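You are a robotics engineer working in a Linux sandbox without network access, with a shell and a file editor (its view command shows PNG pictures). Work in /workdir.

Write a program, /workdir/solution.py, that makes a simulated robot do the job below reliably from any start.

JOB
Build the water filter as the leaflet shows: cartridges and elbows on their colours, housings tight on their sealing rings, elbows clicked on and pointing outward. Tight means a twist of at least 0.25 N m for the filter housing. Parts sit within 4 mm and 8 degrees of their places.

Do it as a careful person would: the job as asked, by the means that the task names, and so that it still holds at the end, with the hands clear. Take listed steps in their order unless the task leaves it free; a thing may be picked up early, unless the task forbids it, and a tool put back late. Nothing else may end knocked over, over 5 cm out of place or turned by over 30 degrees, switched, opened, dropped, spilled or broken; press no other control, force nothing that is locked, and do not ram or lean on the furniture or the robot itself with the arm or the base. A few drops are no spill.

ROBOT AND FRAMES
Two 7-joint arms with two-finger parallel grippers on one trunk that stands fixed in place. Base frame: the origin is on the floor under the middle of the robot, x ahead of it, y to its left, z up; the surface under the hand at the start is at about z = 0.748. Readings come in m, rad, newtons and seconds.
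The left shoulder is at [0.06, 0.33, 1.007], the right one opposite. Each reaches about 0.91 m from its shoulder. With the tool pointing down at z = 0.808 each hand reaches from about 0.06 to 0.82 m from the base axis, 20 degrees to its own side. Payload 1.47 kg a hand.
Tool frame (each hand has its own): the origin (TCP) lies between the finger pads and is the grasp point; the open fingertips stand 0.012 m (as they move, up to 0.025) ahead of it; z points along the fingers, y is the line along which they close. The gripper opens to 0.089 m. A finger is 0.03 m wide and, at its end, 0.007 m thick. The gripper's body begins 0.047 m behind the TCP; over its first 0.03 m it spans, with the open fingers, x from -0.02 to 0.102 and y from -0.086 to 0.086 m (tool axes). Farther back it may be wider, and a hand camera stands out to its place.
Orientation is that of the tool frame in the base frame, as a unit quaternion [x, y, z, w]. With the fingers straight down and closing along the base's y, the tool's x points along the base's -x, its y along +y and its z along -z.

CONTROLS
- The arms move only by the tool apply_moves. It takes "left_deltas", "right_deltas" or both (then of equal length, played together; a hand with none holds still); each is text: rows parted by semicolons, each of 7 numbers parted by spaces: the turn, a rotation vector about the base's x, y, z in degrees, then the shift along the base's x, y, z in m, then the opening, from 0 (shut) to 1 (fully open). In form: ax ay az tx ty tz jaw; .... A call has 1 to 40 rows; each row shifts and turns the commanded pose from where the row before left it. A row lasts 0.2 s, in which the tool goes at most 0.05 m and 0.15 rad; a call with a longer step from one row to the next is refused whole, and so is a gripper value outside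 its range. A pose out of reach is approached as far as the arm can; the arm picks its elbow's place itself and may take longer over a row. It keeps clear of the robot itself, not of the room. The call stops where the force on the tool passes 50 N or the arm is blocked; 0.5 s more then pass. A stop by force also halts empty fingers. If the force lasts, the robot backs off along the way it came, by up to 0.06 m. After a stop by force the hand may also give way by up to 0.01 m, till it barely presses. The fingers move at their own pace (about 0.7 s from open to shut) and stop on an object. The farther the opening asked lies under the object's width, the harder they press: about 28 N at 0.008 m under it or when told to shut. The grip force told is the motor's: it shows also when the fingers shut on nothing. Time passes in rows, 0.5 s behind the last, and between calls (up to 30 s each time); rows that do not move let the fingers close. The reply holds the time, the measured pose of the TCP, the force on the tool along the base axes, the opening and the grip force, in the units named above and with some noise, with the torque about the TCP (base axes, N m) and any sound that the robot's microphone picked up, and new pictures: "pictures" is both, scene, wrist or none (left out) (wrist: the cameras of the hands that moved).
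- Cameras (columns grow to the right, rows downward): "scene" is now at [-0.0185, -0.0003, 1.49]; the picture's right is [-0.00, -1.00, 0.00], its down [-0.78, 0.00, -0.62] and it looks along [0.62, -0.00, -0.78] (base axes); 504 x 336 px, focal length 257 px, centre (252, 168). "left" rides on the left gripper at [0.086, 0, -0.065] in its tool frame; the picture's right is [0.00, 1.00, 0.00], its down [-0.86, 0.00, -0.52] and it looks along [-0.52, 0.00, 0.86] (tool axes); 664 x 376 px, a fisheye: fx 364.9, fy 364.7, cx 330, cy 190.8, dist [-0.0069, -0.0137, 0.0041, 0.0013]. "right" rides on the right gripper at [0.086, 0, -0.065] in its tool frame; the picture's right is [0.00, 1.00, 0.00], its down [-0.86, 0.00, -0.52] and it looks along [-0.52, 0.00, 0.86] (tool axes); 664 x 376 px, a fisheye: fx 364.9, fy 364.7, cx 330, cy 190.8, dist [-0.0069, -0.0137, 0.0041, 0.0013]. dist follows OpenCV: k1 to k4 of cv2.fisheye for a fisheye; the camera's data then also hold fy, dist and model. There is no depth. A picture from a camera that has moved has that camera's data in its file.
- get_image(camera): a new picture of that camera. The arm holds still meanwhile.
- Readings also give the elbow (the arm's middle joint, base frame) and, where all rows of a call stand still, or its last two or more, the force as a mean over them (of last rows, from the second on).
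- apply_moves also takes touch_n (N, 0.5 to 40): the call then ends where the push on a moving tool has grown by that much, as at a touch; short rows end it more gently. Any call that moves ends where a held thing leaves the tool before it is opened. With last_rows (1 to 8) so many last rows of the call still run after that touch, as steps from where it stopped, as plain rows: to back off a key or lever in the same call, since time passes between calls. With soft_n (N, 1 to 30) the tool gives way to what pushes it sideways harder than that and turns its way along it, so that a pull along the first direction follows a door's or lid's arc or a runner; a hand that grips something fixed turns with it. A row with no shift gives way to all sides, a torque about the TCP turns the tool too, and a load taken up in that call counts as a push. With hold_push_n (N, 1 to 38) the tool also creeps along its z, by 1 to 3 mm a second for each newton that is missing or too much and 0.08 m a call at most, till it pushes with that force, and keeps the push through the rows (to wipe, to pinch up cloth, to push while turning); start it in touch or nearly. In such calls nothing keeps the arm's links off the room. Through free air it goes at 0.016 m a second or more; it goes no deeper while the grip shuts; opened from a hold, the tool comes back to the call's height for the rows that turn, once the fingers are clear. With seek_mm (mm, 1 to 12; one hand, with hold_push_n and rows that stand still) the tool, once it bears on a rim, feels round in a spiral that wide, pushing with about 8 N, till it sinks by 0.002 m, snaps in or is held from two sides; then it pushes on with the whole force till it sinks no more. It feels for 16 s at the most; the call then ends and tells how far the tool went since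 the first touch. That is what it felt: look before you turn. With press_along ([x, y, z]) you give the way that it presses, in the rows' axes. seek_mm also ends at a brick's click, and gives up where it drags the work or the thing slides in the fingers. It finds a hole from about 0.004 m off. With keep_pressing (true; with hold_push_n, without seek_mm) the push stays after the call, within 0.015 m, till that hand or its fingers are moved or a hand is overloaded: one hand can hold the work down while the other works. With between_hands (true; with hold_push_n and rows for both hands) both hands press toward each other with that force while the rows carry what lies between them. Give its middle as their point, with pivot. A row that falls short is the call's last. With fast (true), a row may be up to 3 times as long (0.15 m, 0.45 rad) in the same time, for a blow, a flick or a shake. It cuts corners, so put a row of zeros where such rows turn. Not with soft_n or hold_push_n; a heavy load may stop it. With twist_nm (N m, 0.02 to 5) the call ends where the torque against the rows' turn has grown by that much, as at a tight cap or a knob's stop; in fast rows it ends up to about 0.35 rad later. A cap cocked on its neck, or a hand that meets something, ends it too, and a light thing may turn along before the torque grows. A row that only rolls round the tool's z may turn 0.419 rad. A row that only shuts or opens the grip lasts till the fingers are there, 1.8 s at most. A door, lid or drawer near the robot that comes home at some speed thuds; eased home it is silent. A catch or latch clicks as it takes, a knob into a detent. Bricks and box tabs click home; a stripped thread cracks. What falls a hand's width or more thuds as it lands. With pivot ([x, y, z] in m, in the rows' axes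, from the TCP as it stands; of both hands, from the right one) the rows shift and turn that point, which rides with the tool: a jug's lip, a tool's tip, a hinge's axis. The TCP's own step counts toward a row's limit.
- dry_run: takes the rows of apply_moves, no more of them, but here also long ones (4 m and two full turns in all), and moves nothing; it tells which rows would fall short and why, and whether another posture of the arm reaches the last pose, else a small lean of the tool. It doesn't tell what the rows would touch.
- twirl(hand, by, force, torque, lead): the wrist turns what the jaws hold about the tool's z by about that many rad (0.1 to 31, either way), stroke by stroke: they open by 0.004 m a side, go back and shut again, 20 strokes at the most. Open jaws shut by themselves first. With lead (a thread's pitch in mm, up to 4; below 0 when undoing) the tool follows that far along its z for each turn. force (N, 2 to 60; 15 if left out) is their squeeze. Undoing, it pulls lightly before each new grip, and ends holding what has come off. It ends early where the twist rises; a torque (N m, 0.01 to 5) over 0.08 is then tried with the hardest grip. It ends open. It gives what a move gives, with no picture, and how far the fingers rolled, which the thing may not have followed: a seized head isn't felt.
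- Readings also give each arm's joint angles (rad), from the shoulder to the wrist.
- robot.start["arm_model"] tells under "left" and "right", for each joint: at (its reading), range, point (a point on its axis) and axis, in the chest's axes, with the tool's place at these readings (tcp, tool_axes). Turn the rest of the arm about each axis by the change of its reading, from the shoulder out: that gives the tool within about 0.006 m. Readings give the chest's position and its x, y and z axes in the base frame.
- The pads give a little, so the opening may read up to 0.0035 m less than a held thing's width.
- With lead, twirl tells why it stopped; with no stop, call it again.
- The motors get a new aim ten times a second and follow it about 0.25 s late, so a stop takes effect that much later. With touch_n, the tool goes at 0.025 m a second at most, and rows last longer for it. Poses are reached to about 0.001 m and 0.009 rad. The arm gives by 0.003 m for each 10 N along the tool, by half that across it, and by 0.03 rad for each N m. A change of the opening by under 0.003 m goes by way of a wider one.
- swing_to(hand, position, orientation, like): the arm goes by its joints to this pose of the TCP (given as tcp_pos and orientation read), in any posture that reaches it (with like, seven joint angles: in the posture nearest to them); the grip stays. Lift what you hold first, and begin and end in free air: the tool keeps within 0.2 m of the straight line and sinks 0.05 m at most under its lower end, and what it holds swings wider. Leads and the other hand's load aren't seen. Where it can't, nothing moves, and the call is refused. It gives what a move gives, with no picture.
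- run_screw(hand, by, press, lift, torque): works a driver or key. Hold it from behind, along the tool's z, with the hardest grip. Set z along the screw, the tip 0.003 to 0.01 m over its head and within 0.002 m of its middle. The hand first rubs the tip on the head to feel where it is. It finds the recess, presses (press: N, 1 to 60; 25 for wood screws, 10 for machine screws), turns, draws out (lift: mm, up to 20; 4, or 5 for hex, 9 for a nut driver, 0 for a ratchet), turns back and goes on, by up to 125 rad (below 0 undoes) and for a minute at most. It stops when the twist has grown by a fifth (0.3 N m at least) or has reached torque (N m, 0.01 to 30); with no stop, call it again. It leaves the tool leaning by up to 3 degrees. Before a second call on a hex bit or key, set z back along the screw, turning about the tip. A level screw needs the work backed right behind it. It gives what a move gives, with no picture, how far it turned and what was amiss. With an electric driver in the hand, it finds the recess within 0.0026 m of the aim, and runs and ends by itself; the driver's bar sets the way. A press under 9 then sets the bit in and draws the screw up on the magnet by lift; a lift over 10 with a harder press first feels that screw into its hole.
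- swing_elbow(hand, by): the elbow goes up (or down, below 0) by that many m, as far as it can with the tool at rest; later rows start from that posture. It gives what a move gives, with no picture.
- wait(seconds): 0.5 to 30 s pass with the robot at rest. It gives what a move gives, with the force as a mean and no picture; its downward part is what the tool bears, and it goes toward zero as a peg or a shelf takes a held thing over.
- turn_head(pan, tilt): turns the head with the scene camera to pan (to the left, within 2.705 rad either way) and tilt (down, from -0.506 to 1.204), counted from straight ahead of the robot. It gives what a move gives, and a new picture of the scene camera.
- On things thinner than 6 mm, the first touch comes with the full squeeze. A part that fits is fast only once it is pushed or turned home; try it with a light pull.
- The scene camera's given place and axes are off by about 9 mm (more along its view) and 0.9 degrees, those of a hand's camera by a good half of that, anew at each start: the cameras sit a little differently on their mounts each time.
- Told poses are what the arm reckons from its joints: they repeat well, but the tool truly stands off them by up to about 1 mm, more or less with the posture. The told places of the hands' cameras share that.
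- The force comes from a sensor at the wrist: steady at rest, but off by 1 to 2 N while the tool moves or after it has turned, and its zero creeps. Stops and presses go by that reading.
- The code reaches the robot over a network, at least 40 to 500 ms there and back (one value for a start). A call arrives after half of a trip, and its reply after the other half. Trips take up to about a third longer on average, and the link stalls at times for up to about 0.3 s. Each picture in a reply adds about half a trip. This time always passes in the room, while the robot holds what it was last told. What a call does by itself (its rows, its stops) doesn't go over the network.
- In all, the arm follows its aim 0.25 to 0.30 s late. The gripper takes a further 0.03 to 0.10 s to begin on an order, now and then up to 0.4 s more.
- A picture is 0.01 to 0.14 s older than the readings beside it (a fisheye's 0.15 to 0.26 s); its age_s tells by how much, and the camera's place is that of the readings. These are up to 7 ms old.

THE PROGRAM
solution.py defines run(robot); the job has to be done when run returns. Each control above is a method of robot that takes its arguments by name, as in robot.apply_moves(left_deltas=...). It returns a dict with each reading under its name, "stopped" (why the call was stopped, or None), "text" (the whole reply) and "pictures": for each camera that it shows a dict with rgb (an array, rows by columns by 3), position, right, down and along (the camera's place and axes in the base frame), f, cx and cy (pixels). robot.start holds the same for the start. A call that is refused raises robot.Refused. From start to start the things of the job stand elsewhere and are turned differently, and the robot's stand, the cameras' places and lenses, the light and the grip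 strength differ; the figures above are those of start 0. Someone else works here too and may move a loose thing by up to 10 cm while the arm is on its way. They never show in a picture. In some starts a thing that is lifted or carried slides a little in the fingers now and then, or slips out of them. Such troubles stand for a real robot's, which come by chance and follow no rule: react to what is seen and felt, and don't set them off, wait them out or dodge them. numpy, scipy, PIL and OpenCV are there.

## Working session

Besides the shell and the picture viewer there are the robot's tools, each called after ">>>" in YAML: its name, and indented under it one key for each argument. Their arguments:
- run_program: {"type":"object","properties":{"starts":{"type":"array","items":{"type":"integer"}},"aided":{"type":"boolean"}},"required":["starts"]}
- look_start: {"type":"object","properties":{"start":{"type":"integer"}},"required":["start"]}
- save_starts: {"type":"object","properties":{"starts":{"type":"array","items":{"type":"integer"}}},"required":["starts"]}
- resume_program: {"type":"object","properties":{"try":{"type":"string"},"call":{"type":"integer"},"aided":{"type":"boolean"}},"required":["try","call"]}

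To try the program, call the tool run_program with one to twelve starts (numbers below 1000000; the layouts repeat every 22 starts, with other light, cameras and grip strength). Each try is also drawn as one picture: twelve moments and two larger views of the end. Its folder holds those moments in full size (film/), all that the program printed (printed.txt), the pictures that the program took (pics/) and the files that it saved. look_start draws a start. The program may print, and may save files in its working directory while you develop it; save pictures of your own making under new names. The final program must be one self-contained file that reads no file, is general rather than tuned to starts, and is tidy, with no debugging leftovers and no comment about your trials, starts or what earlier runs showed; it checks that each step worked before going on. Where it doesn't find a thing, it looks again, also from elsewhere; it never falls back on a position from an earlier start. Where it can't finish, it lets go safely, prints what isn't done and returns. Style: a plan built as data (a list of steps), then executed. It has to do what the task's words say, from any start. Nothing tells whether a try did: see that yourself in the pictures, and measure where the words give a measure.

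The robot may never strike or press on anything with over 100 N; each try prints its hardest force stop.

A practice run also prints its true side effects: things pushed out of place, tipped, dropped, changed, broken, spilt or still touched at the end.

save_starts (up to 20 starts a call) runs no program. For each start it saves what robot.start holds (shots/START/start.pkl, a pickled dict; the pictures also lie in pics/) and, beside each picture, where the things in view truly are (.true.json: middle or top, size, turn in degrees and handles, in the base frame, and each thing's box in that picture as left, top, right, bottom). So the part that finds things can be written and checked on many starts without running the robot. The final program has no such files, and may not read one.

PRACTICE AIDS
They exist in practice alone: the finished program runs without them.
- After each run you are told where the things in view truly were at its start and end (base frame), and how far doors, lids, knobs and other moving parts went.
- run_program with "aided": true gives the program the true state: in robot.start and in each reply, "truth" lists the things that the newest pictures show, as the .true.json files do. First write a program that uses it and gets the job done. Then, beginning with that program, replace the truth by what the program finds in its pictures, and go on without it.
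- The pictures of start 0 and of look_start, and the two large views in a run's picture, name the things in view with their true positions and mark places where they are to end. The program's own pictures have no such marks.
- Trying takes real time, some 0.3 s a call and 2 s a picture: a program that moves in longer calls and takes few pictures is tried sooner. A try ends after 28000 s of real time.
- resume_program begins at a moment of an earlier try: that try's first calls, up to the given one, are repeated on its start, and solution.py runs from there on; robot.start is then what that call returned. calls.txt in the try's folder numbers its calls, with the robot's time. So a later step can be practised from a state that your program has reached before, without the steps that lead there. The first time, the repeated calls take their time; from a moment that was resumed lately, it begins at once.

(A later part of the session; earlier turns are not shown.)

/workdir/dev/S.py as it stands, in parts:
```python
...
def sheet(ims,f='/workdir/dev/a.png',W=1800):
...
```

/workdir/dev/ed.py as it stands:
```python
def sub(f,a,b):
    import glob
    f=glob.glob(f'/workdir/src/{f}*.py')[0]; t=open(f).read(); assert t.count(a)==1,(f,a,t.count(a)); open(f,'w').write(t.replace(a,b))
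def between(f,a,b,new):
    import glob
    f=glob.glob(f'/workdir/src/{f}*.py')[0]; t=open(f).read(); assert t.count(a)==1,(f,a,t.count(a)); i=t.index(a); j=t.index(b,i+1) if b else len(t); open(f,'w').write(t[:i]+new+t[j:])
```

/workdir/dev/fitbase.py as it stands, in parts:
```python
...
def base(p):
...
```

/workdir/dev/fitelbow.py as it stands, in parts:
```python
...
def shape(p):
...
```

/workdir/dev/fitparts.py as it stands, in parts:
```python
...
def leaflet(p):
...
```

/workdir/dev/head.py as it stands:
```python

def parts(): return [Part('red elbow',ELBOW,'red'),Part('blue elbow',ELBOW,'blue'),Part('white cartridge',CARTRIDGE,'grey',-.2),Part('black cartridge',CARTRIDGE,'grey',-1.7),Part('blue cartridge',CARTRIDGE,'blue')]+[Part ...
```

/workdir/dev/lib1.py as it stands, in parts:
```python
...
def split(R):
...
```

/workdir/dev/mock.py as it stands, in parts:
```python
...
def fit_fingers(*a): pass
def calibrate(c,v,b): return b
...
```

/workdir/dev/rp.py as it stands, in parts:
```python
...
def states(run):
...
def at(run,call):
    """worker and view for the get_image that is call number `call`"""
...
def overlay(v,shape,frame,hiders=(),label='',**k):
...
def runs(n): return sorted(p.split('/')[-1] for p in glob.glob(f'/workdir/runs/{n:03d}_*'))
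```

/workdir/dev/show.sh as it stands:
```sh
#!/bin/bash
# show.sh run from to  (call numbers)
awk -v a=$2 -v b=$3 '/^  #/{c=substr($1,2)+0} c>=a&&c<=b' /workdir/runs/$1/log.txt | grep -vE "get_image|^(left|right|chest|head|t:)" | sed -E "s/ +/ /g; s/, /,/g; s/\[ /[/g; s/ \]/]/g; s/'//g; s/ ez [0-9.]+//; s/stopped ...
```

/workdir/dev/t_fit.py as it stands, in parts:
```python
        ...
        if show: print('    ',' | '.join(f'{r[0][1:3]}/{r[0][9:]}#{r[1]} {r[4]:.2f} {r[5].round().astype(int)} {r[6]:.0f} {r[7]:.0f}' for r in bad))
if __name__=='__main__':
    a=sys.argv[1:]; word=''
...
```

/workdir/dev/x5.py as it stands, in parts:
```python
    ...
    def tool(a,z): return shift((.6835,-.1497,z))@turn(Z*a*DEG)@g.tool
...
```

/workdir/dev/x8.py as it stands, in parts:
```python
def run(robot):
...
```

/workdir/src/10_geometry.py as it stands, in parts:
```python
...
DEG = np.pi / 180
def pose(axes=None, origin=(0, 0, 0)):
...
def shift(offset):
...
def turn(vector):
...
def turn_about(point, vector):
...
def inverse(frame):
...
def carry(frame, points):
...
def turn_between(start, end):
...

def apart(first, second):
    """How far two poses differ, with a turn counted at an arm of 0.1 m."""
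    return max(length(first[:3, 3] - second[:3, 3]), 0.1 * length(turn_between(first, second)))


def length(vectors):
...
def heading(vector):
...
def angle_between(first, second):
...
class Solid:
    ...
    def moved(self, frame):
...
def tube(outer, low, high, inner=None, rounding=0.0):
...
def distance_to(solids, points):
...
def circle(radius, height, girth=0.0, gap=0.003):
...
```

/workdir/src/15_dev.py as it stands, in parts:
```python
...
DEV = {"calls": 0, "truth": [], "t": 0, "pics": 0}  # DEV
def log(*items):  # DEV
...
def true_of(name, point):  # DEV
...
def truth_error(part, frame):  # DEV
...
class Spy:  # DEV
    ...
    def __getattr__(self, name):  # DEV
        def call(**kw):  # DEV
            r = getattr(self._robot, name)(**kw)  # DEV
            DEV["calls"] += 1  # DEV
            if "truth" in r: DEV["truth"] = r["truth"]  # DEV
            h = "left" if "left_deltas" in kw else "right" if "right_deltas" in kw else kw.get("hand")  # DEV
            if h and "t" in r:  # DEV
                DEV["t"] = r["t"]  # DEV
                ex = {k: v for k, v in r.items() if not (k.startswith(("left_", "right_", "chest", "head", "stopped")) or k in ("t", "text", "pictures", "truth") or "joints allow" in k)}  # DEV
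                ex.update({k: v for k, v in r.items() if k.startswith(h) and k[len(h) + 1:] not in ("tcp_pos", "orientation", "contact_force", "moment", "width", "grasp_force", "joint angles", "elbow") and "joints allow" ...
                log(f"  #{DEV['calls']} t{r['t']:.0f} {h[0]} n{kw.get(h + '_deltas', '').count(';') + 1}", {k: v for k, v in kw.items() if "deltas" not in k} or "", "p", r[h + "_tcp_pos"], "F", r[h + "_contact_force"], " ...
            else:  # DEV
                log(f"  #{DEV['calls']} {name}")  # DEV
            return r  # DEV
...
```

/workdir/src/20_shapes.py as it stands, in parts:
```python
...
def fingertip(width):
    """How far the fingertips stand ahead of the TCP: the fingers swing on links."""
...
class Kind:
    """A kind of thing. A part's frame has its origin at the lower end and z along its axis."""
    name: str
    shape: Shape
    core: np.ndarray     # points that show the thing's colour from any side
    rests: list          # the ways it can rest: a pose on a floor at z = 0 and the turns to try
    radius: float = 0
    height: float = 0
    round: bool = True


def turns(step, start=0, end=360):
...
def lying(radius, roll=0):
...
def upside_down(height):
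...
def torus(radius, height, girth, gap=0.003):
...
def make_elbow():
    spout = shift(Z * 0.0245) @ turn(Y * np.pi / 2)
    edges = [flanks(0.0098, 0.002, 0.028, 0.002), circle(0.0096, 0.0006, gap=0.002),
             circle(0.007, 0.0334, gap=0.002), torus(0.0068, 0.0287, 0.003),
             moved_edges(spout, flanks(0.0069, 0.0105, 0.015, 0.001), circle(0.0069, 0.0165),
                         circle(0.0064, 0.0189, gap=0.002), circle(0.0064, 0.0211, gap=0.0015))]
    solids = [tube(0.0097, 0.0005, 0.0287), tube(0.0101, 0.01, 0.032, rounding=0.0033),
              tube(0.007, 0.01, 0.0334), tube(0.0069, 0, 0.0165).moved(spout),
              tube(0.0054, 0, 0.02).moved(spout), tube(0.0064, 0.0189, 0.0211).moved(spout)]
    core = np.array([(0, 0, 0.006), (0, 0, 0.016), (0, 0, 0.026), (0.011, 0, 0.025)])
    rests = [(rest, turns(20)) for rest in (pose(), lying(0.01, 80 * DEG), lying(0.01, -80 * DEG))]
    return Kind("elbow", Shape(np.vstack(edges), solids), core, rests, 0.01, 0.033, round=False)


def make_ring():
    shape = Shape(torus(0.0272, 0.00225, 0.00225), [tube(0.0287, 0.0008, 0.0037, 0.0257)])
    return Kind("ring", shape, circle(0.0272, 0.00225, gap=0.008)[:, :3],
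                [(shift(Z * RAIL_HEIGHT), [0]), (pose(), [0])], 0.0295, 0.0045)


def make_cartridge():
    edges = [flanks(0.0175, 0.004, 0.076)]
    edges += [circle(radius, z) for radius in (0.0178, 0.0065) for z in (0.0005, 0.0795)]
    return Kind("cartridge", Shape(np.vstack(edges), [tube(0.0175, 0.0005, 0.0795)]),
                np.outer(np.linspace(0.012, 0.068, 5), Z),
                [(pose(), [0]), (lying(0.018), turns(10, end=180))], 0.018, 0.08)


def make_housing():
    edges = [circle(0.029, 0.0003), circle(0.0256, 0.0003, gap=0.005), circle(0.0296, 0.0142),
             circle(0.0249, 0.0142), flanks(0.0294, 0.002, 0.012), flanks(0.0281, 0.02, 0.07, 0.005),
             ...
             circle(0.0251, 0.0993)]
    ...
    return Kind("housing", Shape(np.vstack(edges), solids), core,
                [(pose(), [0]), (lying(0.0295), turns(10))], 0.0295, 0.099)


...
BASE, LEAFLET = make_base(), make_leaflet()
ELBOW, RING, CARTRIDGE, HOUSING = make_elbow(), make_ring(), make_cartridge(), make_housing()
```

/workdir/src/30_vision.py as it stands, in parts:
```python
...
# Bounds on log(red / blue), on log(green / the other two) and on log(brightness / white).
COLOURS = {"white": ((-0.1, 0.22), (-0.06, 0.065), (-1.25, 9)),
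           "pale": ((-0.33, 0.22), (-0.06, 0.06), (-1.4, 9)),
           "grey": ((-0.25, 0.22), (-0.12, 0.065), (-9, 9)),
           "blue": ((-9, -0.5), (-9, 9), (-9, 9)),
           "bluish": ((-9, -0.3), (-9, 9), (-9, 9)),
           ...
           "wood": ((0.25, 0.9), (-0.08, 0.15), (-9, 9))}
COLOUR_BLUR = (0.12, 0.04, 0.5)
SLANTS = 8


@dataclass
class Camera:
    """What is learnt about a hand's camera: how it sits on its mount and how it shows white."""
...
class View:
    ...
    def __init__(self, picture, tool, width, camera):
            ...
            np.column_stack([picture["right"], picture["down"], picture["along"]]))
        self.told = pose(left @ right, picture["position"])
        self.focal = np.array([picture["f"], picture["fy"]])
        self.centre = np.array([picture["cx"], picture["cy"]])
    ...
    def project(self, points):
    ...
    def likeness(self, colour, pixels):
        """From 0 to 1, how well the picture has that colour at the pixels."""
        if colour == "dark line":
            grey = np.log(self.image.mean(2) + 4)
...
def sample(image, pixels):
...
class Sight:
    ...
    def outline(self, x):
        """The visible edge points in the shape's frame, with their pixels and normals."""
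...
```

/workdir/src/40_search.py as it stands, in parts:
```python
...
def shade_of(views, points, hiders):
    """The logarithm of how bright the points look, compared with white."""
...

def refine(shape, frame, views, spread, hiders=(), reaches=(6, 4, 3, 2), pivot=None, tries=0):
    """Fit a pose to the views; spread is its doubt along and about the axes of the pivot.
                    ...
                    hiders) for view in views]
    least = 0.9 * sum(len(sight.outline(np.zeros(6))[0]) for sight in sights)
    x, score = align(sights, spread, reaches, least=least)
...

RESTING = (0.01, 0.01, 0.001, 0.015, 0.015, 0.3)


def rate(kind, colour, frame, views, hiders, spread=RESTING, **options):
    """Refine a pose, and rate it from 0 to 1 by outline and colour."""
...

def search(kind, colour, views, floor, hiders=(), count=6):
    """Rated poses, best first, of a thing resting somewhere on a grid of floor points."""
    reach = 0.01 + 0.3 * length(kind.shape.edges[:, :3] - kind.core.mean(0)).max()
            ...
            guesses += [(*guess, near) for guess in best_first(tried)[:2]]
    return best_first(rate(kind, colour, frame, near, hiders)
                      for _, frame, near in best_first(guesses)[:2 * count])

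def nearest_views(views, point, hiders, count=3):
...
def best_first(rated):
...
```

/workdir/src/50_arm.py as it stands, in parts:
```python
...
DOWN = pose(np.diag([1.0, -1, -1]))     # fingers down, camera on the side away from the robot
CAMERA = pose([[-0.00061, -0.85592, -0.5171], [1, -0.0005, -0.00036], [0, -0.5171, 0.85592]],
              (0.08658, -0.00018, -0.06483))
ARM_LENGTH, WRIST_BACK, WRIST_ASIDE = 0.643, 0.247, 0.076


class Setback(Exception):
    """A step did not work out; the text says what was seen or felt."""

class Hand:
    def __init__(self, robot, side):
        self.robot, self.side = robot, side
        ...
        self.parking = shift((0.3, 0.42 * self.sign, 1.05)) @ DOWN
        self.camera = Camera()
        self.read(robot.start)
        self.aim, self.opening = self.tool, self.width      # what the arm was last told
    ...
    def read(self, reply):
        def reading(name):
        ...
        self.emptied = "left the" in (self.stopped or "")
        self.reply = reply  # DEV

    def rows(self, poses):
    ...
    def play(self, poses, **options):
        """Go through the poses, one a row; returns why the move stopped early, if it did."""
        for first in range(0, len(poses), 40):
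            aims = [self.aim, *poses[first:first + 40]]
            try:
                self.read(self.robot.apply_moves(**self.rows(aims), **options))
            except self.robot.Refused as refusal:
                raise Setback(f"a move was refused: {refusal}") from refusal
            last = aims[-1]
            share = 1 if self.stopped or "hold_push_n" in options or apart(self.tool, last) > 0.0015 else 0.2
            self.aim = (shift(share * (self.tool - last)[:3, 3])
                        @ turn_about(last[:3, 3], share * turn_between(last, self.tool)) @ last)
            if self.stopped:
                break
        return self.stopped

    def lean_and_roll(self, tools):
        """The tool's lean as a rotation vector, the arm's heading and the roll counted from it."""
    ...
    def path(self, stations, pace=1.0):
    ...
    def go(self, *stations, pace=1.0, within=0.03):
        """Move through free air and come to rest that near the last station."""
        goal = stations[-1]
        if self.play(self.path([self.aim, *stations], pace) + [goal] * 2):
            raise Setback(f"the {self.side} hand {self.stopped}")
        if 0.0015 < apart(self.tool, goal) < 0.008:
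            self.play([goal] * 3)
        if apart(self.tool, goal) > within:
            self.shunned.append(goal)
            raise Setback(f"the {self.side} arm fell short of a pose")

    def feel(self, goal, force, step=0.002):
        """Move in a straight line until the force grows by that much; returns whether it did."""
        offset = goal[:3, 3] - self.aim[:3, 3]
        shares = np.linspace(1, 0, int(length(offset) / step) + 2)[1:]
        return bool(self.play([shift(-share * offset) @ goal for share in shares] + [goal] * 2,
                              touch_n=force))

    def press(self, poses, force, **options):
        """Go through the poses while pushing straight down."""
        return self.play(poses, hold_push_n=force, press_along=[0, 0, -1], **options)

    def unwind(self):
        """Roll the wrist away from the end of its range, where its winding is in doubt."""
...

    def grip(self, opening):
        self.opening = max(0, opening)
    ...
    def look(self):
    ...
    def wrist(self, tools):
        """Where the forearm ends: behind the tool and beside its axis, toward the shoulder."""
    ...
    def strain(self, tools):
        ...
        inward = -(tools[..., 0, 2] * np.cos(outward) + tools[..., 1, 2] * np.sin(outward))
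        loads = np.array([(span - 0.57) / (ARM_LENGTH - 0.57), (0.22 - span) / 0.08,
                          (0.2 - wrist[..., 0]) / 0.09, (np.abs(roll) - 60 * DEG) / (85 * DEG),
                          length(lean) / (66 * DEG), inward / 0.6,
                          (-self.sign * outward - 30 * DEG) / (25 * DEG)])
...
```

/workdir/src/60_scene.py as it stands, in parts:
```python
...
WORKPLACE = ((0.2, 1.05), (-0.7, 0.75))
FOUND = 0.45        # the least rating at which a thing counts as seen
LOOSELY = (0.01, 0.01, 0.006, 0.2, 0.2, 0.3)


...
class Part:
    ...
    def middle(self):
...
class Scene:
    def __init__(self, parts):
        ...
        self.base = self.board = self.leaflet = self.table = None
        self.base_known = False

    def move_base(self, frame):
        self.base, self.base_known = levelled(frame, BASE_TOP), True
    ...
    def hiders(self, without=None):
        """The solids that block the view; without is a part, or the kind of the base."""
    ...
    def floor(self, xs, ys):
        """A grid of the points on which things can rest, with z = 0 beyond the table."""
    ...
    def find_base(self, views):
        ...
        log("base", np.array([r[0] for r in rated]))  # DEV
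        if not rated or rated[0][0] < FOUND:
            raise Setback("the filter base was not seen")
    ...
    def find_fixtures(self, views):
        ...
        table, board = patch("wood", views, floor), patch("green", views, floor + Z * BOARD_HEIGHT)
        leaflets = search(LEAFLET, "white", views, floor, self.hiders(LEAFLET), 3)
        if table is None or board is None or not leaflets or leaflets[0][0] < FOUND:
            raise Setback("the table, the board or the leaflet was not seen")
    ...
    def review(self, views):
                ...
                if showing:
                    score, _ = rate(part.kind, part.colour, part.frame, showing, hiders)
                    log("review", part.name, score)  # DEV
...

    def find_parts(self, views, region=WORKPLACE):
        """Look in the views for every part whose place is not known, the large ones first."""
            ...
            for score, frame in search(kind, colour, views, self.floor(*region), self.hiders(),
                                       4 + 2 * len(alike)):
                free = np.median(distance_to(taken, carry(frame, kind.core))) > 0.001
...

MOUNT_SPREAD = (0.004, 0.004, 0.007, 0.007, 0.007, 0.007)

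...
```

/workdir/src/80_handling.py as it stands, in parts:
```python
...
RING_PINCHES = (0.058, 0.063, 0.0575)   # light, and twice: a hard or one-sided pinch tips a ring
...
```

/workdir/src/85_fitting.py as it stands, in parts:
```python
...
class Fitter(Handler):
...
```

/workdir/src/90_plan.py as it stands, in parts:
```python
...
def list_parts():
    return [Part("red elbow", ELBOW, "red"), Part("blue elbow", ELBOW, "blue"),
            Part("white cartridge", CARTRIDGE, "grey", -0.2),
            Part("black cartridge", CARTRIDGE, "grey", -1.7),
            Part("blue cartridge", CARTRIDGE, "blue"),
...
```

```bash
cd /workdir/dev; export OMP_NUM_THREADS=1 OPENBLAS_NUM_THREADS=1; cat > e.py <<'E'
from ed import *
# ---- shapes
sub('20','''    rests = [(rest, turns(20)) for rest in (pose(), lying(0.01, 80 * DEG), lying(0.01, -80 * DEG))]
''','''    rests = [(rest, turns(20)) for rest in (pose(), upside_down(0.033), lying(0.01, 80 * DEG),
                                            lying(0.01, -80 * DEG))]
''')
sub('20','''             circle(0.007, 0.0334, gap=0.002), torus(0.0068, 0.0287, 0.003),
''','''             circle(0.006, 0.0003, gap=0.002), circle(0.007, 0.0334, gap=0.002),
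             torus(0.0068, 0.0287, 0.003),
''')
sub('20','''                [(pose(), [0]), (lying(0.0295), turns(10))], 0.0295, 0.099)''','''                [(pose(), [0]), (lying(0.0295), turns(10)), (upside_down(0.099), [0])], 0.0295, 0.099)''')
# ---- vision
sub('30','''COLOURS = {"white": ((-0.1, 0.22), (-0.06, 0.065), (-1.25, 9)),
''','''COLOURS = {"paper": ((-0.1, 0.3), (-0.06, 0.085), (-1.25, 9)),
''')
sub('30','''           "blue": ((-9''','''           "black": ((-0.3, 0.46), (-0.12, 0.12), (-9, -1.7)),
           "blue": ((-9''')
sub('30','''SLANTS = 8
''','''SLANTS = 8
CAMERA = pose([[-0.00061, -0.85592, -0.5171], [1, -0.0005, -0.00036], [0, -0.5171, 0.85592]],
              (0.08658, -0.00018, -0.06483))    # in the tool's frame, before its mount is learnt
''')
sub('50','''CAMERA = pose([[-0.00061, -0.85592, -0.5171], [1, -0.0005, -0.00036], [0, -0.5171, 0.85592]],
              (0.08658, -0.00018, -0.06483))
''','')
sub('30','''        self.told = pose(left @ right, picture["position"])
''','''        self.told = pose(left @ right, tool[:3, 3]) @ shift(-inverse(CAMERA)[:3, 3])
''')
sub('30','''        if colour == "dark line":''','''        if " or " in colour:
            return np.max([self.likeness(one, pixels) for one in colour.split(" or ")], axis=0)
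        if colour == "dark line":''')
sub('40','''def refine(shape, frame, views, spread, hiders=(), reaches=(6, 4, 3, 2), pivot=None, tries=0):''','''def refine(shape, frame, views, spread, hiders=(), reaches=(6, 4, 3, 2), pivot=None, tries=0,
           least=0):''')
sub('40','''    least = 0.9 * sum(len(sight.outline(np.zeros(6))[0]) for sight in sights)''','''    least = max(least, 0.9 * sum(len(sight.outline(np.zeros(6))[0]) for sight in sights))''')
sub('40','''RESTING = (0.01, 0.01, 0.001, 0.015, 0.015, 0.3)
''','''RESTING = (0.01, 0.01, 0.001, 0.015, 0.015, 0.3)
PROPPED = (0.006, 0.006, 0.008, 0.2, 0.2, 0.3)
''')
sub('40','''def search(kind, colour, views, floor, hiders=(), count=6):
    """Rated poses, best first, of a thing resting somewhere on a grid of floor points."""''','''def search(kind, colour, views, floor, hiders=(), count=6, propped=False):
    """Rated poses, best first, of a thing resting somewhere on a grid of floor points.

    With propped, it may also lean on something."""''')
sub('40','''    return best_first(rate(kind, colour, frame, near, hiders)
                      for _, frame, near in best_first(guesses)[:2 * count])''','''    options = {"spread": PROPPED, "tries": 40} if propped else {}
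    return best_first(rate(kind, colour, frame, near, hiders, least=len(kind.shape.edges) / 2, **options)
                      for _, frame, near in best_first(guesses)[:2 * count])''')
# ---- scene
sub('60','''LOOSELY = (0.01, 0.01, 0.006, 0.2, 0.2, 0.3)
''','')
sub('60','''search(LEAFLET, "white",''','''search(LEAFLET, "paper",''')
sub('60','''    def find_parts(self, views, region=WORKPLACE):''','''    def find_parts(self, views, region=WORKPLACE, propped=False):''')
sub('60','''                                       4 + 2 * len(alike)):''','''                                       4 + 2 * len(alike), propped):''')
sub('90','''CARTRIDGE, "grey", -0.2)''','''CARTRIDGE, "grey or black", -0.2)''')
sub('90','''CARTRIDGE, "grey", -1.7)''','''CARTRIDGE, "grey or black", -1.7)''')
E
python e.py; cat > t_survey.py <<'E'
"""replay the first survey of runs"""
from rp import *
import S,multiprocessing as mp
def one(run):
    out=[]; S.log=lambda *a:out.append(a)
    S_=states(run)[:10]; views=[at(run,d['calls'])[1] for d in S_]; sc=Scene(list_parts()); t0=time.time()
    if not all(d['hand']==i//5 for i,d in enumerate(S_)): return run+' other survey'
    T=list({(t['name'],tuple(np.round(t['centre'],2))):t for d in S_ for t in d['truth']}.values()); DEV['truth']=T
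    try:
        for k in 0,1:
            own=views[5*k:5*k+5]; cam=Camera()
            if k==0: fit_fingers(cam,own[:4]); sc.find_base(own[:4])
            sc.move_base(calibrate(cam,own,sc.base))
        sc.find_fixtures(views); sc.find_parts(views)
    except Setback as e: return f'{run} {e}'
    s=f'{run[1:3]}/{run[9:]} {time.time()-t0:.0f}s leaflet {rate(LEAFLET,"paper",sc.leaflet,views,sc.hiders(LEAFLET))[0]:.2f} '+' '.join(f'{a[2][0]}{a[3]*100:.0f}' for a in out if a[0]=='found')
    if T:
      s+=f' lerr {length(sc.leaflet[:2,3]-true_of("leaflet",0)["centre"][:2])*1000:.0f} base {1000*(sc.base[:2,3]-true_of("base",0)["centre"][:2])}'
      for p in sc.parts:
        t=p.known and true_of(p.name.replace(' c',' filter c'),p.middle)
        tilt=p.known and angle_between(p.frame[:3,2],Z)/DEG
        if not t or length(p.middle-t['centre'])>.008 or abs(tilt-t['tilt'])>20: s+=f' BAD {p.name} {t and (t["centre"],t["tilt"],p.middle.round(3).tolist(),tilt)}'
    return s
if __name__=='__main__':
    for s in mp.Pool(2).imap(one,[r for n in sys.argv[1:] for r in (runs(int(n)) if n.isdigit() else [n])]): print(s)
E
python t_survey.py 16
```

```text
16/22 39s leaflet 0.92 h74 h72 h67 c87 c89 c78 e62 e59 r93 r91 r89 lerr 3 base [0.4 0.5]
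16/23 40s leaflet 0.92 h76 h75 h62 c87 c87 c77 e65 e61 r92 r91 r91 lerr 3 base [-0.9  0.3]
16/24 36s leaflet 0.88 h80 h68 h66 c78 c89 c50 e65 e60 r91 r88 r88 lerr 2 base [0.4 1. ] BAD white cartridge ([0.504, 0.291, 0.8], 0, [0.611, -0.388, 0.767], np.float64(90.95390963943618))
16/25 34s leaflet 0.92 h79 h76 h68 c93 c90 c88 e62 e70 r93 r89 r88 lerr 2 base [-0.5  0.2]
16/26 31s leaflet 0.85 h76 h71 h66 c94 c92 c77 e77 e64 r94 r90 r89 lerr 2 base [-1.2  0.4]
16/27 33s leaflet 0.83 h77 h75 h71 c90 c90 c83 e62 e65 r89 r88 r83 lerr 3 base [-0.4  0.4]
16/28 33s leaflet 0.89 h75 h74 h72 c90 c85 c71 e65 e59 r89 r87 r86 lerr 2 base [0.5 0.7]
16/29 31s leaflet 0.90 h78 h77 h70 c86 c88 c81 e62 e68 r89 r87 r85 lerr 2 base [-0.1  1.5]
16/30 37s leaflet 0.90 h79 h72 h68 c89 c90 c85 e66 e67 r93 r89 r88 lerr 3 base [-0.1 -0.4]
16/31 36s leaflet 0.91 h74 h73 h63 c84 c89 c72 e69 e70 r95 r91 r90 lerr 2 base [-0.4  1.1]
16/32 39s leaflet 0.90 h76 h75 h69 c95 c90 c81 e56 e61 r93 r90 r89 lerr 2 base [-0.2  0.6]
16/33 38s leaflet 0.89 h77 h75 h70 c89 c80 c72 e59 e58 r89 r88 r88 lerr 2 base [-0.6  0.7]
```

```bash
cd /workdir/dev; export OMP_NUM_THREADS=1 OPENBLAS_NUM_THREADS=1; cat >> rp.py <<'E'
def survey(run):
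    S_=states(run)[:10]; views=[at(run,d['calls'])[1] for d in S_]; sc=Scene(list_parts())
    for k in 0,1:
        own=views[5*k:5*k+5]; cam=Camera()
        if k==0: fit_fingers(cam,own[:4]); sc.find_base(own[:4])
        sc.move_base(calibrate(cam,own,sc.base))
    sc.find_fixtures(views); return sc,views
def traits(v,P): r,g,b=np.log(sample(v.image,v.project(P))/v.white+.02).T; return np.array([r-b,g-(r+b)/2,(r+g+b)/3]).round(2).tolist()
E
cat > t1.py <<'E'
from rp import *
import S; S.log=lambda *a:0
np.set_printoptions(precision=3)
sc,views=survey('016_start24'); f=shift((.504,.291,.76)); ims=[]
for v in nearest_views(views,f[:3,3],sc.hiders(),9):
    print(traits(v,carry(f,CARTRIDGE.core))); ims.append(overlay(v,CARTRIDGE.shape,f,sc=3,pad=20,gamma=1))
print(refine(CARTRIDGE.shape,f,nearest_views(views,f[:3,3],sc.hiders()),RESTING)[0])
R=search(CARTRIDGE,'grey or black',views,sc.floor(*WORKPLACE),sc.hiders(),8); print([(round(s,2),g[:2,3]) for s,g in R[:8]])
sheet(ims)
E
python t1.py
```

```text
[[0.09000000357627869, 0.11999999731779099, 0.15000000596046448, 0.15000000596046448, 0.14000000059604645], [0.07999999821186066, 0.07000000029802322, 0.07999999821186066, 0.07000000029802322, 0.05000000074505806], [-0.6299999952316284, -0.5600000023841858, -0.5199999809265137, -0.4699999988079071, -0.3499999940395355]]
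[[0.019999999552965164, 0.019999999552965164, 0.019999999552965164, 0.019999999552965164, 0.05000000074505806], [0.0, 0.0, 0.0, 0.0, -0.019999999552965164], [0.41999998688697815, 0.41999998688697815, 0.1899999976158142, -1.1200000047683716, -1.9299999475479126]]
[[0.14000000059604645, 0.12999999523162842, 0.10000000149011612, 0.019999999552965164, 0.019999999552965164], [0.09000000357627869, 0.07999999821186066, 0.03999999910593033, 0.0, 0.009999999776482582], [-0.6600000262260437, -0.6899999976158142, -0.4300000071525574, 0.30000001192092896, -0.47999998927116394]]
[[-0.0, 0.0, 0.0, -0.0, -0.009999999776482582], [0.009999999776482582, 0.009999999776482582, 0.009999999776482582, 0.009999999776482582, 0.009999999776482582], [0.15000000596046448, 0.1899999976158142, 0.1599999964237213, 0.12999999523162842, 0.07999999821186066]]
[[0.15000000596046448, 0.14000000059604645, 0.14000000059604645, 0.15000000596046448, 0.05000000074505806], [0.07999999821186066, 0.07999999821186066, 0.07999999821186066, 0.07999999821186066, 0.009999999776482582], [-0.800000011920929, -0.7300000190734863, -0.7200000286102295, -0.75, 0.1599999964237213]]
0.7753365449545663
[(0.89, array([0.723, 0.252])), (0.44, array([ 0.609, -0.428])), (0.41, array([ 0.368, -0.212])), (0.4, array([ 0.368, -0.223])), (0.37, array([ 0.446, -0.222])), (0.33, array([ 0.605, -0.427])), (0.28, array([ 0.616, -0.332])), (0.28, array([ 0.616, -0.332]))]
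```

View /workdir/dev/a.png

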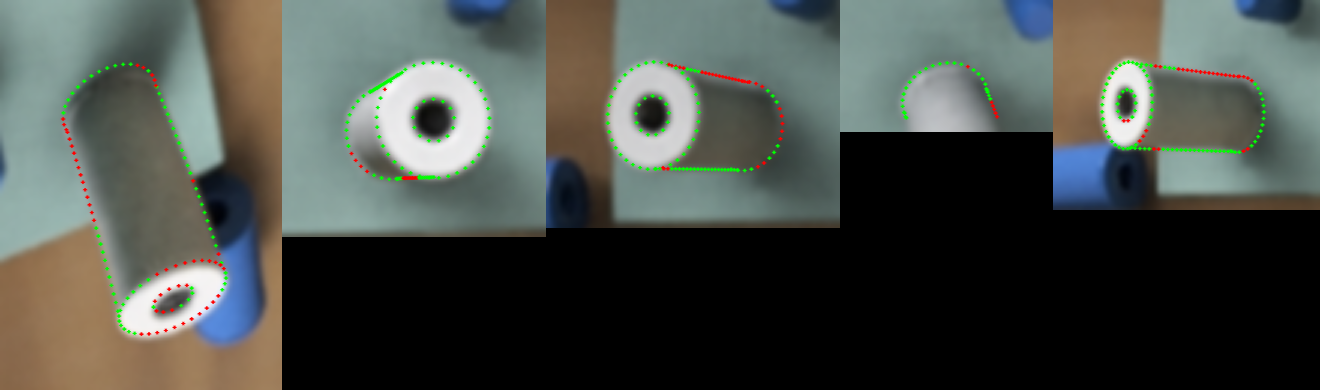

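```bash
cd /workdir/dev; export OMP_NUM_THREADS=1 OPENBLAS_NUM_THREADS=1; cat > e.py <<'E'
from ed import *
sub('20','''    round: bool = True
''','''    round: bool = True
    seen: float = 0.45   # the least rating at which it counts as seen
''')
sub('20','0.01, 0.033, round=False)','0.01, 0.033,\n                round=False, seen=0.48)')
sub('20','0.0295, 0.0045)','0.0295, 0.0045, seen=0.58)')
sub('20','0.018, 0.08)','0.018, 0.08, seen=0.58)')
sub('20','[0])], 0.0295, 0.099)','[0])],\n                0.0295, 0.099, seen=0.5)')
sub('30','''           "blue": ((-9''','''           "shaded": ((0.06, 0.32), (0, 0.105), (-9, -0.3)),
           "blue": ((-9''')
sub('30','''COLOUR_BLUR =''','''IN_POOR_LIGHT = {"grey": "grey or black or shaded", "pale": "pale or shaded", "blue": "bluish"}
COLOUR_BLUR =''')
sub('90','''"grey or black", -0.2)''','''"grey", -0.2)''')
sub('90','''"grey or black", -1.7)''','''"grey", -1.7)''')
sub('60','''FOUND = 0.45        # the least rating at which a thing counts as seen
''','')
sub('60','''rated[0][0] < FOUND''','''rated[0][0] < BASE.seen''')
sub('60','''leaflets[0][0] < FOUND''','''leaflets[0][0] < LEAFLET.seen''')
sub('60','''        self.base_known = False
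''','''        self.base_known = False
        self.misses = []        # poses at which a close look did not show what was expected
''')
between('60','''                    score, _ = rate(part.kind, part.colour, part.frame, showing, hiders)''','''MOUNT_SPREAD =''','''                    colour = IN_POOR_LIGHT.get(part.colour, part.colour)
                    score, _ = rate(part.kind, colour, part.frame, showing, hiders)
                    log("review", part.name, score)  # DEV
                    part.known = score > 0.7 * part.kind.seen

    def find_parts(self, views, region=WORKPLACE):
        """Look in the views for every part whose place is not known, the large ones first.

        A second pass allows for poor light and for parts that lean on something."""
        for lenient in (False, True):
            lost = sorted((part for part in self.parts if not part.known),
                          key=lambda part: (-part.kind.height, part.colour))
            for _, alike in itertools.groupby(lost, lambda part: (part.kind, part.colour)):
                self.find_alike(list(alike), views, self.floor(*region), lenient)

    def find_alike(self, parts, views, floor, lenient):
        kind, colour, hiders = parts[0].kind, parts[0].colour, self.hiders()
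        found = search(kind, IN_POOR_LIGHT.get(colour, colour) if lenient else colour, views, floor,
                       hiders, 4 + 2 * len(parts), lenient)
        found = [(score - 0.08 * sum(apart(frame, miss) < 0.015 for miss in self.misses), frame)
                 for score, frame in found]
        frames, taken = [], list(hiders)
        for score, frame in best_first(found):
            free = np.median(distance_to(taken, carry(frame, kind.core))) > 0.001
            if score > kind.seen and free and len(frames) < len(parts):
                frames.append(frame)
                taken.append(tube(kind.radius + 0.005, -0.02, kind.height + 0.02).moved(frame))
                log("found", colour, kind.name, score, frame[:3, 3], frame[:3, 2], lenient, truth_error(parts[0], frame))  # DEV
        shades = [shade_of(views, carry(frame, kind.core), hiders) for frame in frames]
        misfit = np.subtract.outer([part.shade for part in parts], shades) ** 2
        for which, where in zip(*linear_sum_assignment(misfit)):
            parts[which].frame, parts[which].known = frames[where], True


''')
# ---- arm
sub('50','''class Hand:
''','''class FellShort(Setback):
    """The arm could not take a pose."""


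class Hand:
''')
sub('50','''        self.reply = reply  # DEV
''','''        self.knotted = np.abs(reading("joint angles")[[0, 2]]).max() > 2.1 or reading("elbow")[2] < 1.02
        self.reply = reply  # DEV

    def order(self, control, **arguments):
        try:
            self.read(control(**arguments))
        except self.robot.Refused as refusal:
            raise Setback(f"a move was refused: {refusal}") from refusal
''')
between('50','''            aims = [self.aim, *poses''','''    def lean_and_roll''','''            aims = [self.aim, *poses[first:first + 40]]
            self.order(self.robot.apply_moves, **self.rows(aims), **options)
            self.aim = aims[-1]
            if "hold_push_n" in options:
                self.aim = shift(Z * (self.tool - self.aim)[2, 3]) @ self.aim
            if self.stopped or apart(self.tool, self.aim) > 0.008:
                self.aim = self.tool
                break
        return self.stopped

''')
between('50','''        if self.play(self.path([self.aim, *stations]''','''    def press''','''        self.play(self.path([self.aim, *stations], pace) + [goal] * 2)
        if not self.stopped and 0.0015 < apart(self.tool, goal) < 0.008:
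            self.aim = self.tool
            self.play([goal] * 3)
        if self.stopped:
            raise Setback(f"the {self.side} hand {self.stopped}")
        self.aim = blend(self.aim, self.tool, 0.2)
        if apart(self.tool, goal) > within:
            raise FellShort(f"the {self.side} arm fell short of a pose")

    def feel(self, goal, force, step=0.002):
        """Move in a straight line until the force grows by that much; returns whether it did."""
        shares = np.linspace(0, 1, int(apart(self.aim, goal) / step) + 2)[1:]
        self.play([blend(self.aim, goal, share) for share in shares] + [goal] * 2, touch_n=force)
        if self.emptied:
            raise Setback(f"the {self.side} hand {self.stopped}")
        return bool(self.stopped)

''')
sub('50','''    def grip(self, opening):''','''    def unknot(self):
        """Swing to the parking place, with the elbow up and the joints far from their ends."""
        self.order(self.robot.swing_to, hand=self.side, position=self.parking[:3, 3].tolist(),
                   orientation=Rotation.from_matrix(self.parking[:3, :3]).as_quat().tolist(),
                   like=[0, -0.4, 0, 2.2, 0, 1.3, 0])
        self.aim = self.tool

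    def grip(self, opening):''')
sub('50','''        loads = np.array([(span - 0.57) / (ARM_LENGTH - 0.57), (0.22 - span) / 0.08,
                          (0.2 - wrist[..., 0]) / 0.09, (np.abs(roll) - 60 * DEG) / (85 * DEG),
''','''        loads = np.array([(span - 0.57) / (ARM_LENGTH - 0.57), (0.26 - wrist[..., 0]) / 0.07,
                          (np.abs(roll) - 60 * DEG) / (85 * DEG),
''')
sub('10','''def apart(first, second):''','''def blend(start, end, share):
    """The pose that share of the way from start to end."""
    return (shift(share * (end - start)[:3, 3])
            @ turn_about(start[:3, 3], share * turn_between(start, end)) @ start)


def apart(first, second):''')
sub('15','''"ez", round(r[h + "_elbow"][2], 2),''','''"ez", round(r[h + "_elbow"][2], 2), "J" + ",".join(f"{j:.1f}" for j in r[h + "_joint angles"]),''')
E
python e.py; sed -i 's/s\/ ez \[0-9.\]+\/\//s\/ ez [0-9.]+( J[-0-9.,]+)?\/\//' show.sh; grep -c "J\[" show.sh; cat > x9.py <<'E'

def run(robot):
    robot=Spy(robot); w=Fitter(robot,parts()); DEV['worker']=w; DEV['watch']='ring'
    hand=w.hands[0]; hand.opening=.066
    def T(): t=true_of('ring',hand.tool[:3,3]); return np.array(t['centre']),t['tilt']
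    def rep(n): print(n,hand.tool[:3,3].round(4),hand.width,hand.reply['left_grasp_force'],hand.reply['left_contact_force'][2],*T())
    R=pose(hand.tool[:3,:3]); R=turn(Z*heading(R[:3,0]))@DOWN
    print(hand.reply['left_joint angles']); hand.go(shift(Z*.1)@hand.tool,hand.parking); print(hand.reply['left_joint angles'],hand.reply['t'])
    hand.unknot(); print(hand.reply['left_joint angles'],hand.reply['t'],hand.tool[:3,3],hand.reply['left_elbow'])
    hand.go(shift((.34,.048,.9))@R)
    for off,gap,pin in (((0,0),.0008,(.0575,)),((.001,.0015),.0008,(.058,.0575)),((-.001,-.0015),.0015,(.0575,)),((0,.001),.0003,(.0575,)),((0,.001),.0008,(.056,))):
        c,_=T(); hand.opening=.066
        top=shift((c[0]+off[0],c[1]+off[1],.775))@R; hand.go(top)
        hand.feel(shift(-Z*.02)@top,1.5,.001); rep('floor')
        z=hand.tool[2,3]+fingertip(.059)-fingertip(hand.width)+gap
        g=shift((*top[:2,3],z))@R; hand.play([g]*3)
        for p in pin: hand.grip(p)
        rep('pinch'); hand.play([shift(Z*.01*k)@g for k in range(1,7)]); rep('lift')
        hand.play([shift(Z*.01*k+Z*.002)@g for k in range(5,-1,-1)]); rep('down'); hand.grip(.066); hand.go(shift(Z*.03)@g)
E
cd ..; python dev/build.py dev/head.py dev/x9.py
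```

```text
1
```

>>> resume_program:
  try: "016_start30"
  call: 221
  aided: true

```text
start 30: the program ran to its end; ended at 849 s after 47 calls; force stops 0; side effects: none; picture: runs/019_start30/film.png
truly, at the start (base frame, m): filter base middle [0.681, 0.04, 0.79], turned -90.0 degrees; sealing ring middle [0.536, 0.129, 0.77], turned -90.0 degrees; white filter cartridge middle [0.421, 0.161, 0.765], turned -90.0 degrees; sealing ring middle [0.536, 0.039, 0.77], turned -90.0 degrees; black filter cartridge middle [0.662, 0.299, 0.8], turned 170.0 degrees; sealing ring middle [0.536, -0.051, 0.77], turned -90.0 degrees; blue filter cartridge middle [0.536, 0.334, 0.8], turned 86.0 degrees; filter housing middle [0.538, -0.195, 0.809], turned -11.0 degrees; filter housing middle [0.723, -0.371, 0.777], turned 175.0 degrees; filter housing middle [0.613, -0.34, 0.777], turned 0.0 degrees; red elbow connector middle [0.442, -0.058, 0.764], turned 26.0 degrees; blue elbow connector middle [0.514, 0.268, 0.776], turned 173.0 degrees; green draining board middle [0.631, 0.039, 0.758], turned -90.0 degrees
truly, at the end (base frame, m): filter base middle [0.681, 0.04, 0.79], turned -90.0 degrees; sealing ring middle [0.539, 0.13, 0.77], turned -84.0 degrees; white filter cartridge middle [0.421, 0.161, 0.765], turned -90.0 degrees; sealing ring middle [0.532, 0.04, 0.77], turned -94.0 degrees; black filter cartridge middle [0.662, 0.299, 0.8], turned 170.0 degrees; sealing ring middle [0.536, -0.051, 0.77], turned -90.0 degrees; blue filter cartridge middle [0.536, 0.334, 0.8], turned 86.0 degrees; filter housing middle [0.538, -0.195, 0.809], turned -11.0 degrees; filter housing middle [0.723, -0.371, 0.777], turned 175.0 degrees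; filter housing middle [0.613, -0.34, 0.777], turned 0.0 degrees; red elbow connector middle [0.73, 0.261, 0.769], turned -81.0 degrees; blue elbow connector middle [0.527, 0.278, 0.776], turned -117.0 degrees; green draining board middle [0.631, 0.039, 0.758], turned -90.0 degrees; water filter leaflet middle [0.913, 0.067, 0.881], turned -93.0 degrees
[2.484, -1.377, -1.463, 2.379, -1.363, 1.518, -0.002]
[1.312, -1.489, -0.653, 2.33, -0.787, 2.117, 0.766] 758.2
[-0.305, -0.778, -0.033, 2.443, -0.028, 1.475, -0.326] 761.1 [0.3003 0.4197 1.0504] [-0.1011, 0.281, 1.2531]
floor [0.5335 0.0392 0.7798] 0.0696 7.4 4.8 [0.541 0.038 0.774] 9
pinch [0.5299 0.0395 0.7826] 0.0616 13.7 8.1 [0.539 0.038 0.77 ] 0
lift [0.5391 0.0426 0.803 ] 0.0557 0.1 1.3 [0.539 0.038 0.77 ] 0
down [0.5388 0.0398 0.7914] 0.0592 3.3 8.1 [0.54  0.038 0.773] 8
floor [0.5391 0.0402 0.7866] 0.0707 0.1 -0.4 [0.538 0.04  0.77 ] 0
pinch [0.5384 0.0424 0.7896] 0.0589 5.0 -0.2 [0.538 0.04  0.771] 3
lift [0.5381 0.0425 0.8497] 0.0589 4.6 -0.1 [0.538 0.04  0.831] 2
down [0.5384 0.0424 0.7912] 0.0589 5.0 -0.3 [0.538 0.04  0.773] 3
floor [0.5364 0.0402 0.7854] 0.0787 2.3 0.2 [0.537 0.04  0.77 ] 0
pinch [0.535  0.0388 0.7929] 0.0576 0.1 0.1 [0.537 0.04  0.772] 5
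lift [0.5344 0.0388 0.8527] 0.0576 0.1 -0.2 [0.536 0.04  0.77 ] 0
down [0.5351 0.0385 0.7951] 0.0576 0.0 0.3 [0.536 0.04  0.77 ] 0
floor [0.5364 0.0392 0.7877] 0.0659 1.2 3.2 [0.536 0.04  0.77 ] 0
pinch [0.5353 0.0417 0.7893] 0.0589 2.2 2.2 [0.535 0.04  0.773] 6
lift [0.5346 0.0418 0.8478] 0.0589 2.1 -0.2 [0.534 0.04  0.831] 6
down [0.5349 0.0415 0.7902] 0.0589 2.2 -0.3 [0.535 0.04  0.774] 6
floor [0.5366 0.0404 0.7878] 0.0653 0.6 4.0 [0.534 0.04  0.77 ] 0
pinch [0.5324 0.0413 0.7895] 0.0589 4.9 0.8 [0.532 0.04  0.773] 6
lift [0.5328 0.0416 0.8488] 0.0589 5.6 -0.1 [0.533 0.04  0.832] 6
down [0.5328 0.0413 0.7907] 0.0589 5.8 0.0 [0.532 0.04  0.774] 6
```

```bash
cd /workdir/dev; export OMP_NUM_THREADS=1 OPENBLAS_NUM_THREADS=1; cat > e.py <<'E'
from ed import *
between('50','''    def unknot(self):''','''    def grip(''','''    def unknot(self):
        """Swing into a posture with the elbow up and the joints far from their ends."""
        self.order(self.robot.swing_to, hand=self.side, position=self.open_air[:3, 3].tolist(),
                   orientation=Rotation.from_matrix(self.open_air[:3, :3]).as_quat().tolist(),
                   like=EASY_POSTURE)
        self.aim = self.tool

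''')
sub('50','''0.643, 0.247, 0.076
''','''0.643, 0.247, 0.076
EASY_POSTURE = [-1.0, 0.4, 1.0, 1.6, -0.3, 1.4, 0.0]
''')
sub('50','''        self.camera = Camera()
''','''        self.open_air = shift((0.56, 0.3 * self.sign, 1.08)) @ DOWN
        self.camera = Camera()
''')
sub('50','''np.abs(reading("joint angles")[[0, 2]]).max() > 2.1 or reading("elbow")[2] < 1.02''','''reading("joint angles")[0] > 2 or reading("elbow")[2] < self.shoulder[2]''')
E
python e.py; sed -i 's/hand.go(shift(Z\*.1)@hand.tool,hand.parking)/hand.go(shift(Z*.1)@hand.tool,hand.open_air)/; s/    hand.go(shift((.34,.048,.9))@R)/    hand.go(shift((.34,.048,.83))@R); hand.look(); print(hand.reply["left_joint angles"])/' x9.py; cd ..; python dev/build.py dev/head.py dev/x9.py
```

```text
(no output)
```

>>> resume_program:
  try: "016_start30"
  call: 221
  aided: true

```text
start 30: the program ran to its end; ended at 771 s after 5 calls; force stops 1, the hardest at 50 N; side effects: filter seal is still touched; picture: runs/020_start30/film.png
truly, at the start (base frame, m): filter base middle [0.681, 0.04, 0.79], turned -90.0 degrees; sealing ring middle [0.536, 0.129, 0.77], turned -90.0 degrees; white filter cartridge middle [0.421, 0.161, 0.765], turned -90.0 degrees; sealing ring middle [0.536, 0.039, 0.77], turned -90.0 degrees; black filter cartridge middle [0.662, 0.299, 0.8], turned 170.0 degrees; sealing ring middle [0.536, -0.051, 0.77], turned -90.0 degrees; blue filter cartridge middle [0.536, 0.334, 0.8], turned 86.0 degrees; filter housing middle [0.538, -0.195, 0.809], turned -11.0 degrees; filter housing middle [0.723, -0.371, 0.777], turned 175.0 degrees; filter housing middle [0.613, -0.34, 0.777], turned 0.0 degrees; red elbow connector middle [0.442, -0.058, 0.764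], turned 26.0 degrees; blue elbow connector middle [0.514, 0.268, 0.776], turned 173.0 degrees; green draining board middle [0.631, 0.039, 0.758], turned -90.0 degrees
truly, at the end (base frame, m): filter base middle [0.681, 0.04, 0.79], turned -90.0 degrees; sealing ring middle [0.539, 0.13, 0.77], turned -84.0 degrees; white filter cartridge middle [0.421, 0.161, 0.765], turned -90.0 degrees; sealing ring middle [0.544, 0.043, 0.786], turned -82.0 degrees; black filter cartridge middle [0.662, 0.299, 0.8], turned 170.0 degrees; sealing ring middle [0.536, -0.051, 0.77], turned -90.0 degrees; blue filter cartridge middle [0.536, 0.334, 0.8], turned 86.0 degrees; filter housing middle [0.538, -0.195, 0.809], turned -11.0 degrees; filter housing middle [0.723, -0.371, 0.777], turned 175.0 degrees; filter housing middle [0.613, -0.34, 0.777], turned 0.0 degrees; red elbow connector middle [0.73, 0.261, 0.769], turned -81.0 degrees; green draining board middle [0.631, 0.039, 0.758], turned -90.0 degrees; water filter leaflet middle [0.913, 0.067, 0.881], turned -93.0 degrees
[2.484, -1.377, -1.463, 2.379, -1.363, 1.518, -0.002]
[2.117, -1.005, -1.216, 1.539, -0.977, 1.888, 0.717] 758.2
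[-1.019, 0.182, 1.192, 1.625, -0.173, 1.449, 0.19] 762.8 [0.5601 0.2997 1.08  ] [0.1389, 0.366, 1.2921]
[-0.721, -0.105, 1.522, 2.482, 0.159, 0.675, -1.054]
CRASH Setback('the left hand stopped in row 6 (left hand): the force on the tool passed its limit at 50 N (the readings are from after the stop); the comman
```

```bash
cd /workdir/dev; sed -i 's/hand.look(); print/hand.look(); hand.grip(.066); print/; s/        c,_=T(); hand.opening=.066/        c,_=T(); hand.opening=.066; assert c[2]<.755/' x9.py; cd ..; python dev/build.py dev/head.py dev/x9.py
```

```text
(no output)
```

>>> resume_program:
  try: "016_start30"
  call: 221
  aided: true

```text
start 30: the program ran to its end; ended at 770 s after 5 calls; force stops 0; side effects: none; picture: runs/021_start30/film.png
truly, at the start (base frame, m): filter base middle [0.681, 0.04, 0.79], turned -90.0 degrees; sealing ring middle [0.536, 0.129, 0.77], turned -90.0 degrees; white filter cartridge middle [0.421, 0.161, 0.765], turned -90.0 degrees; sealing ring middle [0.536, 0.039, 0.77], turned -90.0 degrees; black filter cartridge middle [0.662, 0.299, 0.8], turned 170.0 degrees; sealing ring middle [0.536, -0.051, 0.77], turned -90.0 degrees; blue filter cartridge middle [0.536, 0.334, 0.8], turned 86.0 degrees; filter housing middle [0.538, -0.195, 0.809], turned -11.0 degrees; filter housing middle [0.723, -0.371, 0.777], turned 175.0 degrees; filter housing middle [0.613, -0.34, 0.777], turned 0.0 degrees; red elbow connector middle [0.442, -0.058, 0.764], turned 26.0 degrees; blue elbow connector middle [0.514, 0.268, 0.776], turned 173.0 degrees; green draining board middle [0.631, 0.039, 0.758], turned -90.0 degrees
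truly, at the end (base frame, m): filter base middle [0.681, 0.04, 0.79], turned -90.0 degrees; sealing ring middle [0.539, 0.13, 0.77], turned -84.0 degrees; white filter cartridge middle [0.421, 0.161, 0.765], turned -90.0 degrees; sealing ring middle [0.535, 0.041, 0.77], turned -92.0 degrees; black filter cartridge middle [0.662, 0.299, 0.8], turned 170.0 degrees; sealing ring middle [0.536, -0.051, 0.77], turned -90.0 degrees; filter housing middle [0.538, -0.195, 0.809], turned -11.0 degrees; filter housing middle [0.723, -0.371, 0.777], turned 175.0 degrees; filter housing middle [0.613, -0.34, 0.777], turned 0.0 degrees; red elbow connector middle [0.73, 0.261, 0.769], turned -81.0 degrees; green draining board middle [0.631, 0.039, 0.758], turned -90.0 degrees
[2.484, -1.377, -1.463, 2.379, -1.363, 1.518, -0.002]
[2.117, -1.005, -1.216, 1.539, -0.977, 1.888, 0.717] 758.2
[-1.019, 0.182, 1.192, 1.625, -0.173, 1.449, 0.19] 762.8 [0.5601 0.2997 1.08  ] [0.1389, 0.366, 1.2921]
[-0.721, -0.105, 1.52, 2.482, 0.159, 0.675, -1.054]
CRASH AssertionError()
```

```bash
cd /workdir/dev; cat > x9.py <<'E'

def run(robot):
    robot=Spy(robot); w=Fitter(robot,parts()); DEV['worker']=w; DEV['watch']='ring'; DEV['truth']=robot.start['truth']
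    hand=w.hands[0]; hand.opening=.069
    for h in w.hands: h.unwind()
    w.hands[1].go(w.hands[1].parking)
    def T(): t=true_of('ring',hand.tool[:3,3]); return np.array(t['centre']),t['tilt']
    def rep(n): print(n,hand.tool[:3,3].round(4),hand.width,hand.reply['left_grasp_force'],hand.reply['left_contact_force'][2],*T())
    R=DOWN; c,_=T(); g=shift(c+Z*.0155)@R
    hand.go(shift(Z*.15)@g,shift(Z*.03)@g); hand.look(); hand.feel(g,5)
    for p in RING_PINCHES: hand.grip(p)
    hand.go(shift(Z*.05)@g,shift((.38,.03,.83))@R,shift((.38,.03,.775))@R); hand.grip(.069); hand.go(shift((.38,.03,.81))@R); hand.look(); hand.grip(.066)
    for off,gap,pin in (((0,0),.0008,(.0575,)),((.001,.0015),.0008,RING_PINCHES),((-.001,-.0015),.0015,(.0575,)),((0,.001),.0003,(.0575,)),((0,.001),.0008,(.056,))):
        c,_=T(); hand.opening=.066; assert c[2]<.755
        top=shift((c[0]+off[0],c[1]+off[1],.775))@R; hand.go(top)
        hand.feel(shift(-Z*.02)@top,1.5,.001); rep('floor')
        z=hand.tool[2,3]+fingertip(.059)-fingertip(hand.width)+gap
        g=shift((*top[:2,3],z))@R; hand.play([g]*3)
        for p in pin: hand.grip(p)
        rep('pinch'); hand.play([shift(Z*.01*k)@g for k in range(1,7)]); rep('lift')
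        hand.play([shift(Z*.01*k+Z*.002)@g for k in range(5,-1,-1)]); hand.grip(.066); hand.go(shift(Z*.03)@g)
E
cd ..; python dev/build.py dev/head.py dev/x9.py
```

```text
(no output)
```

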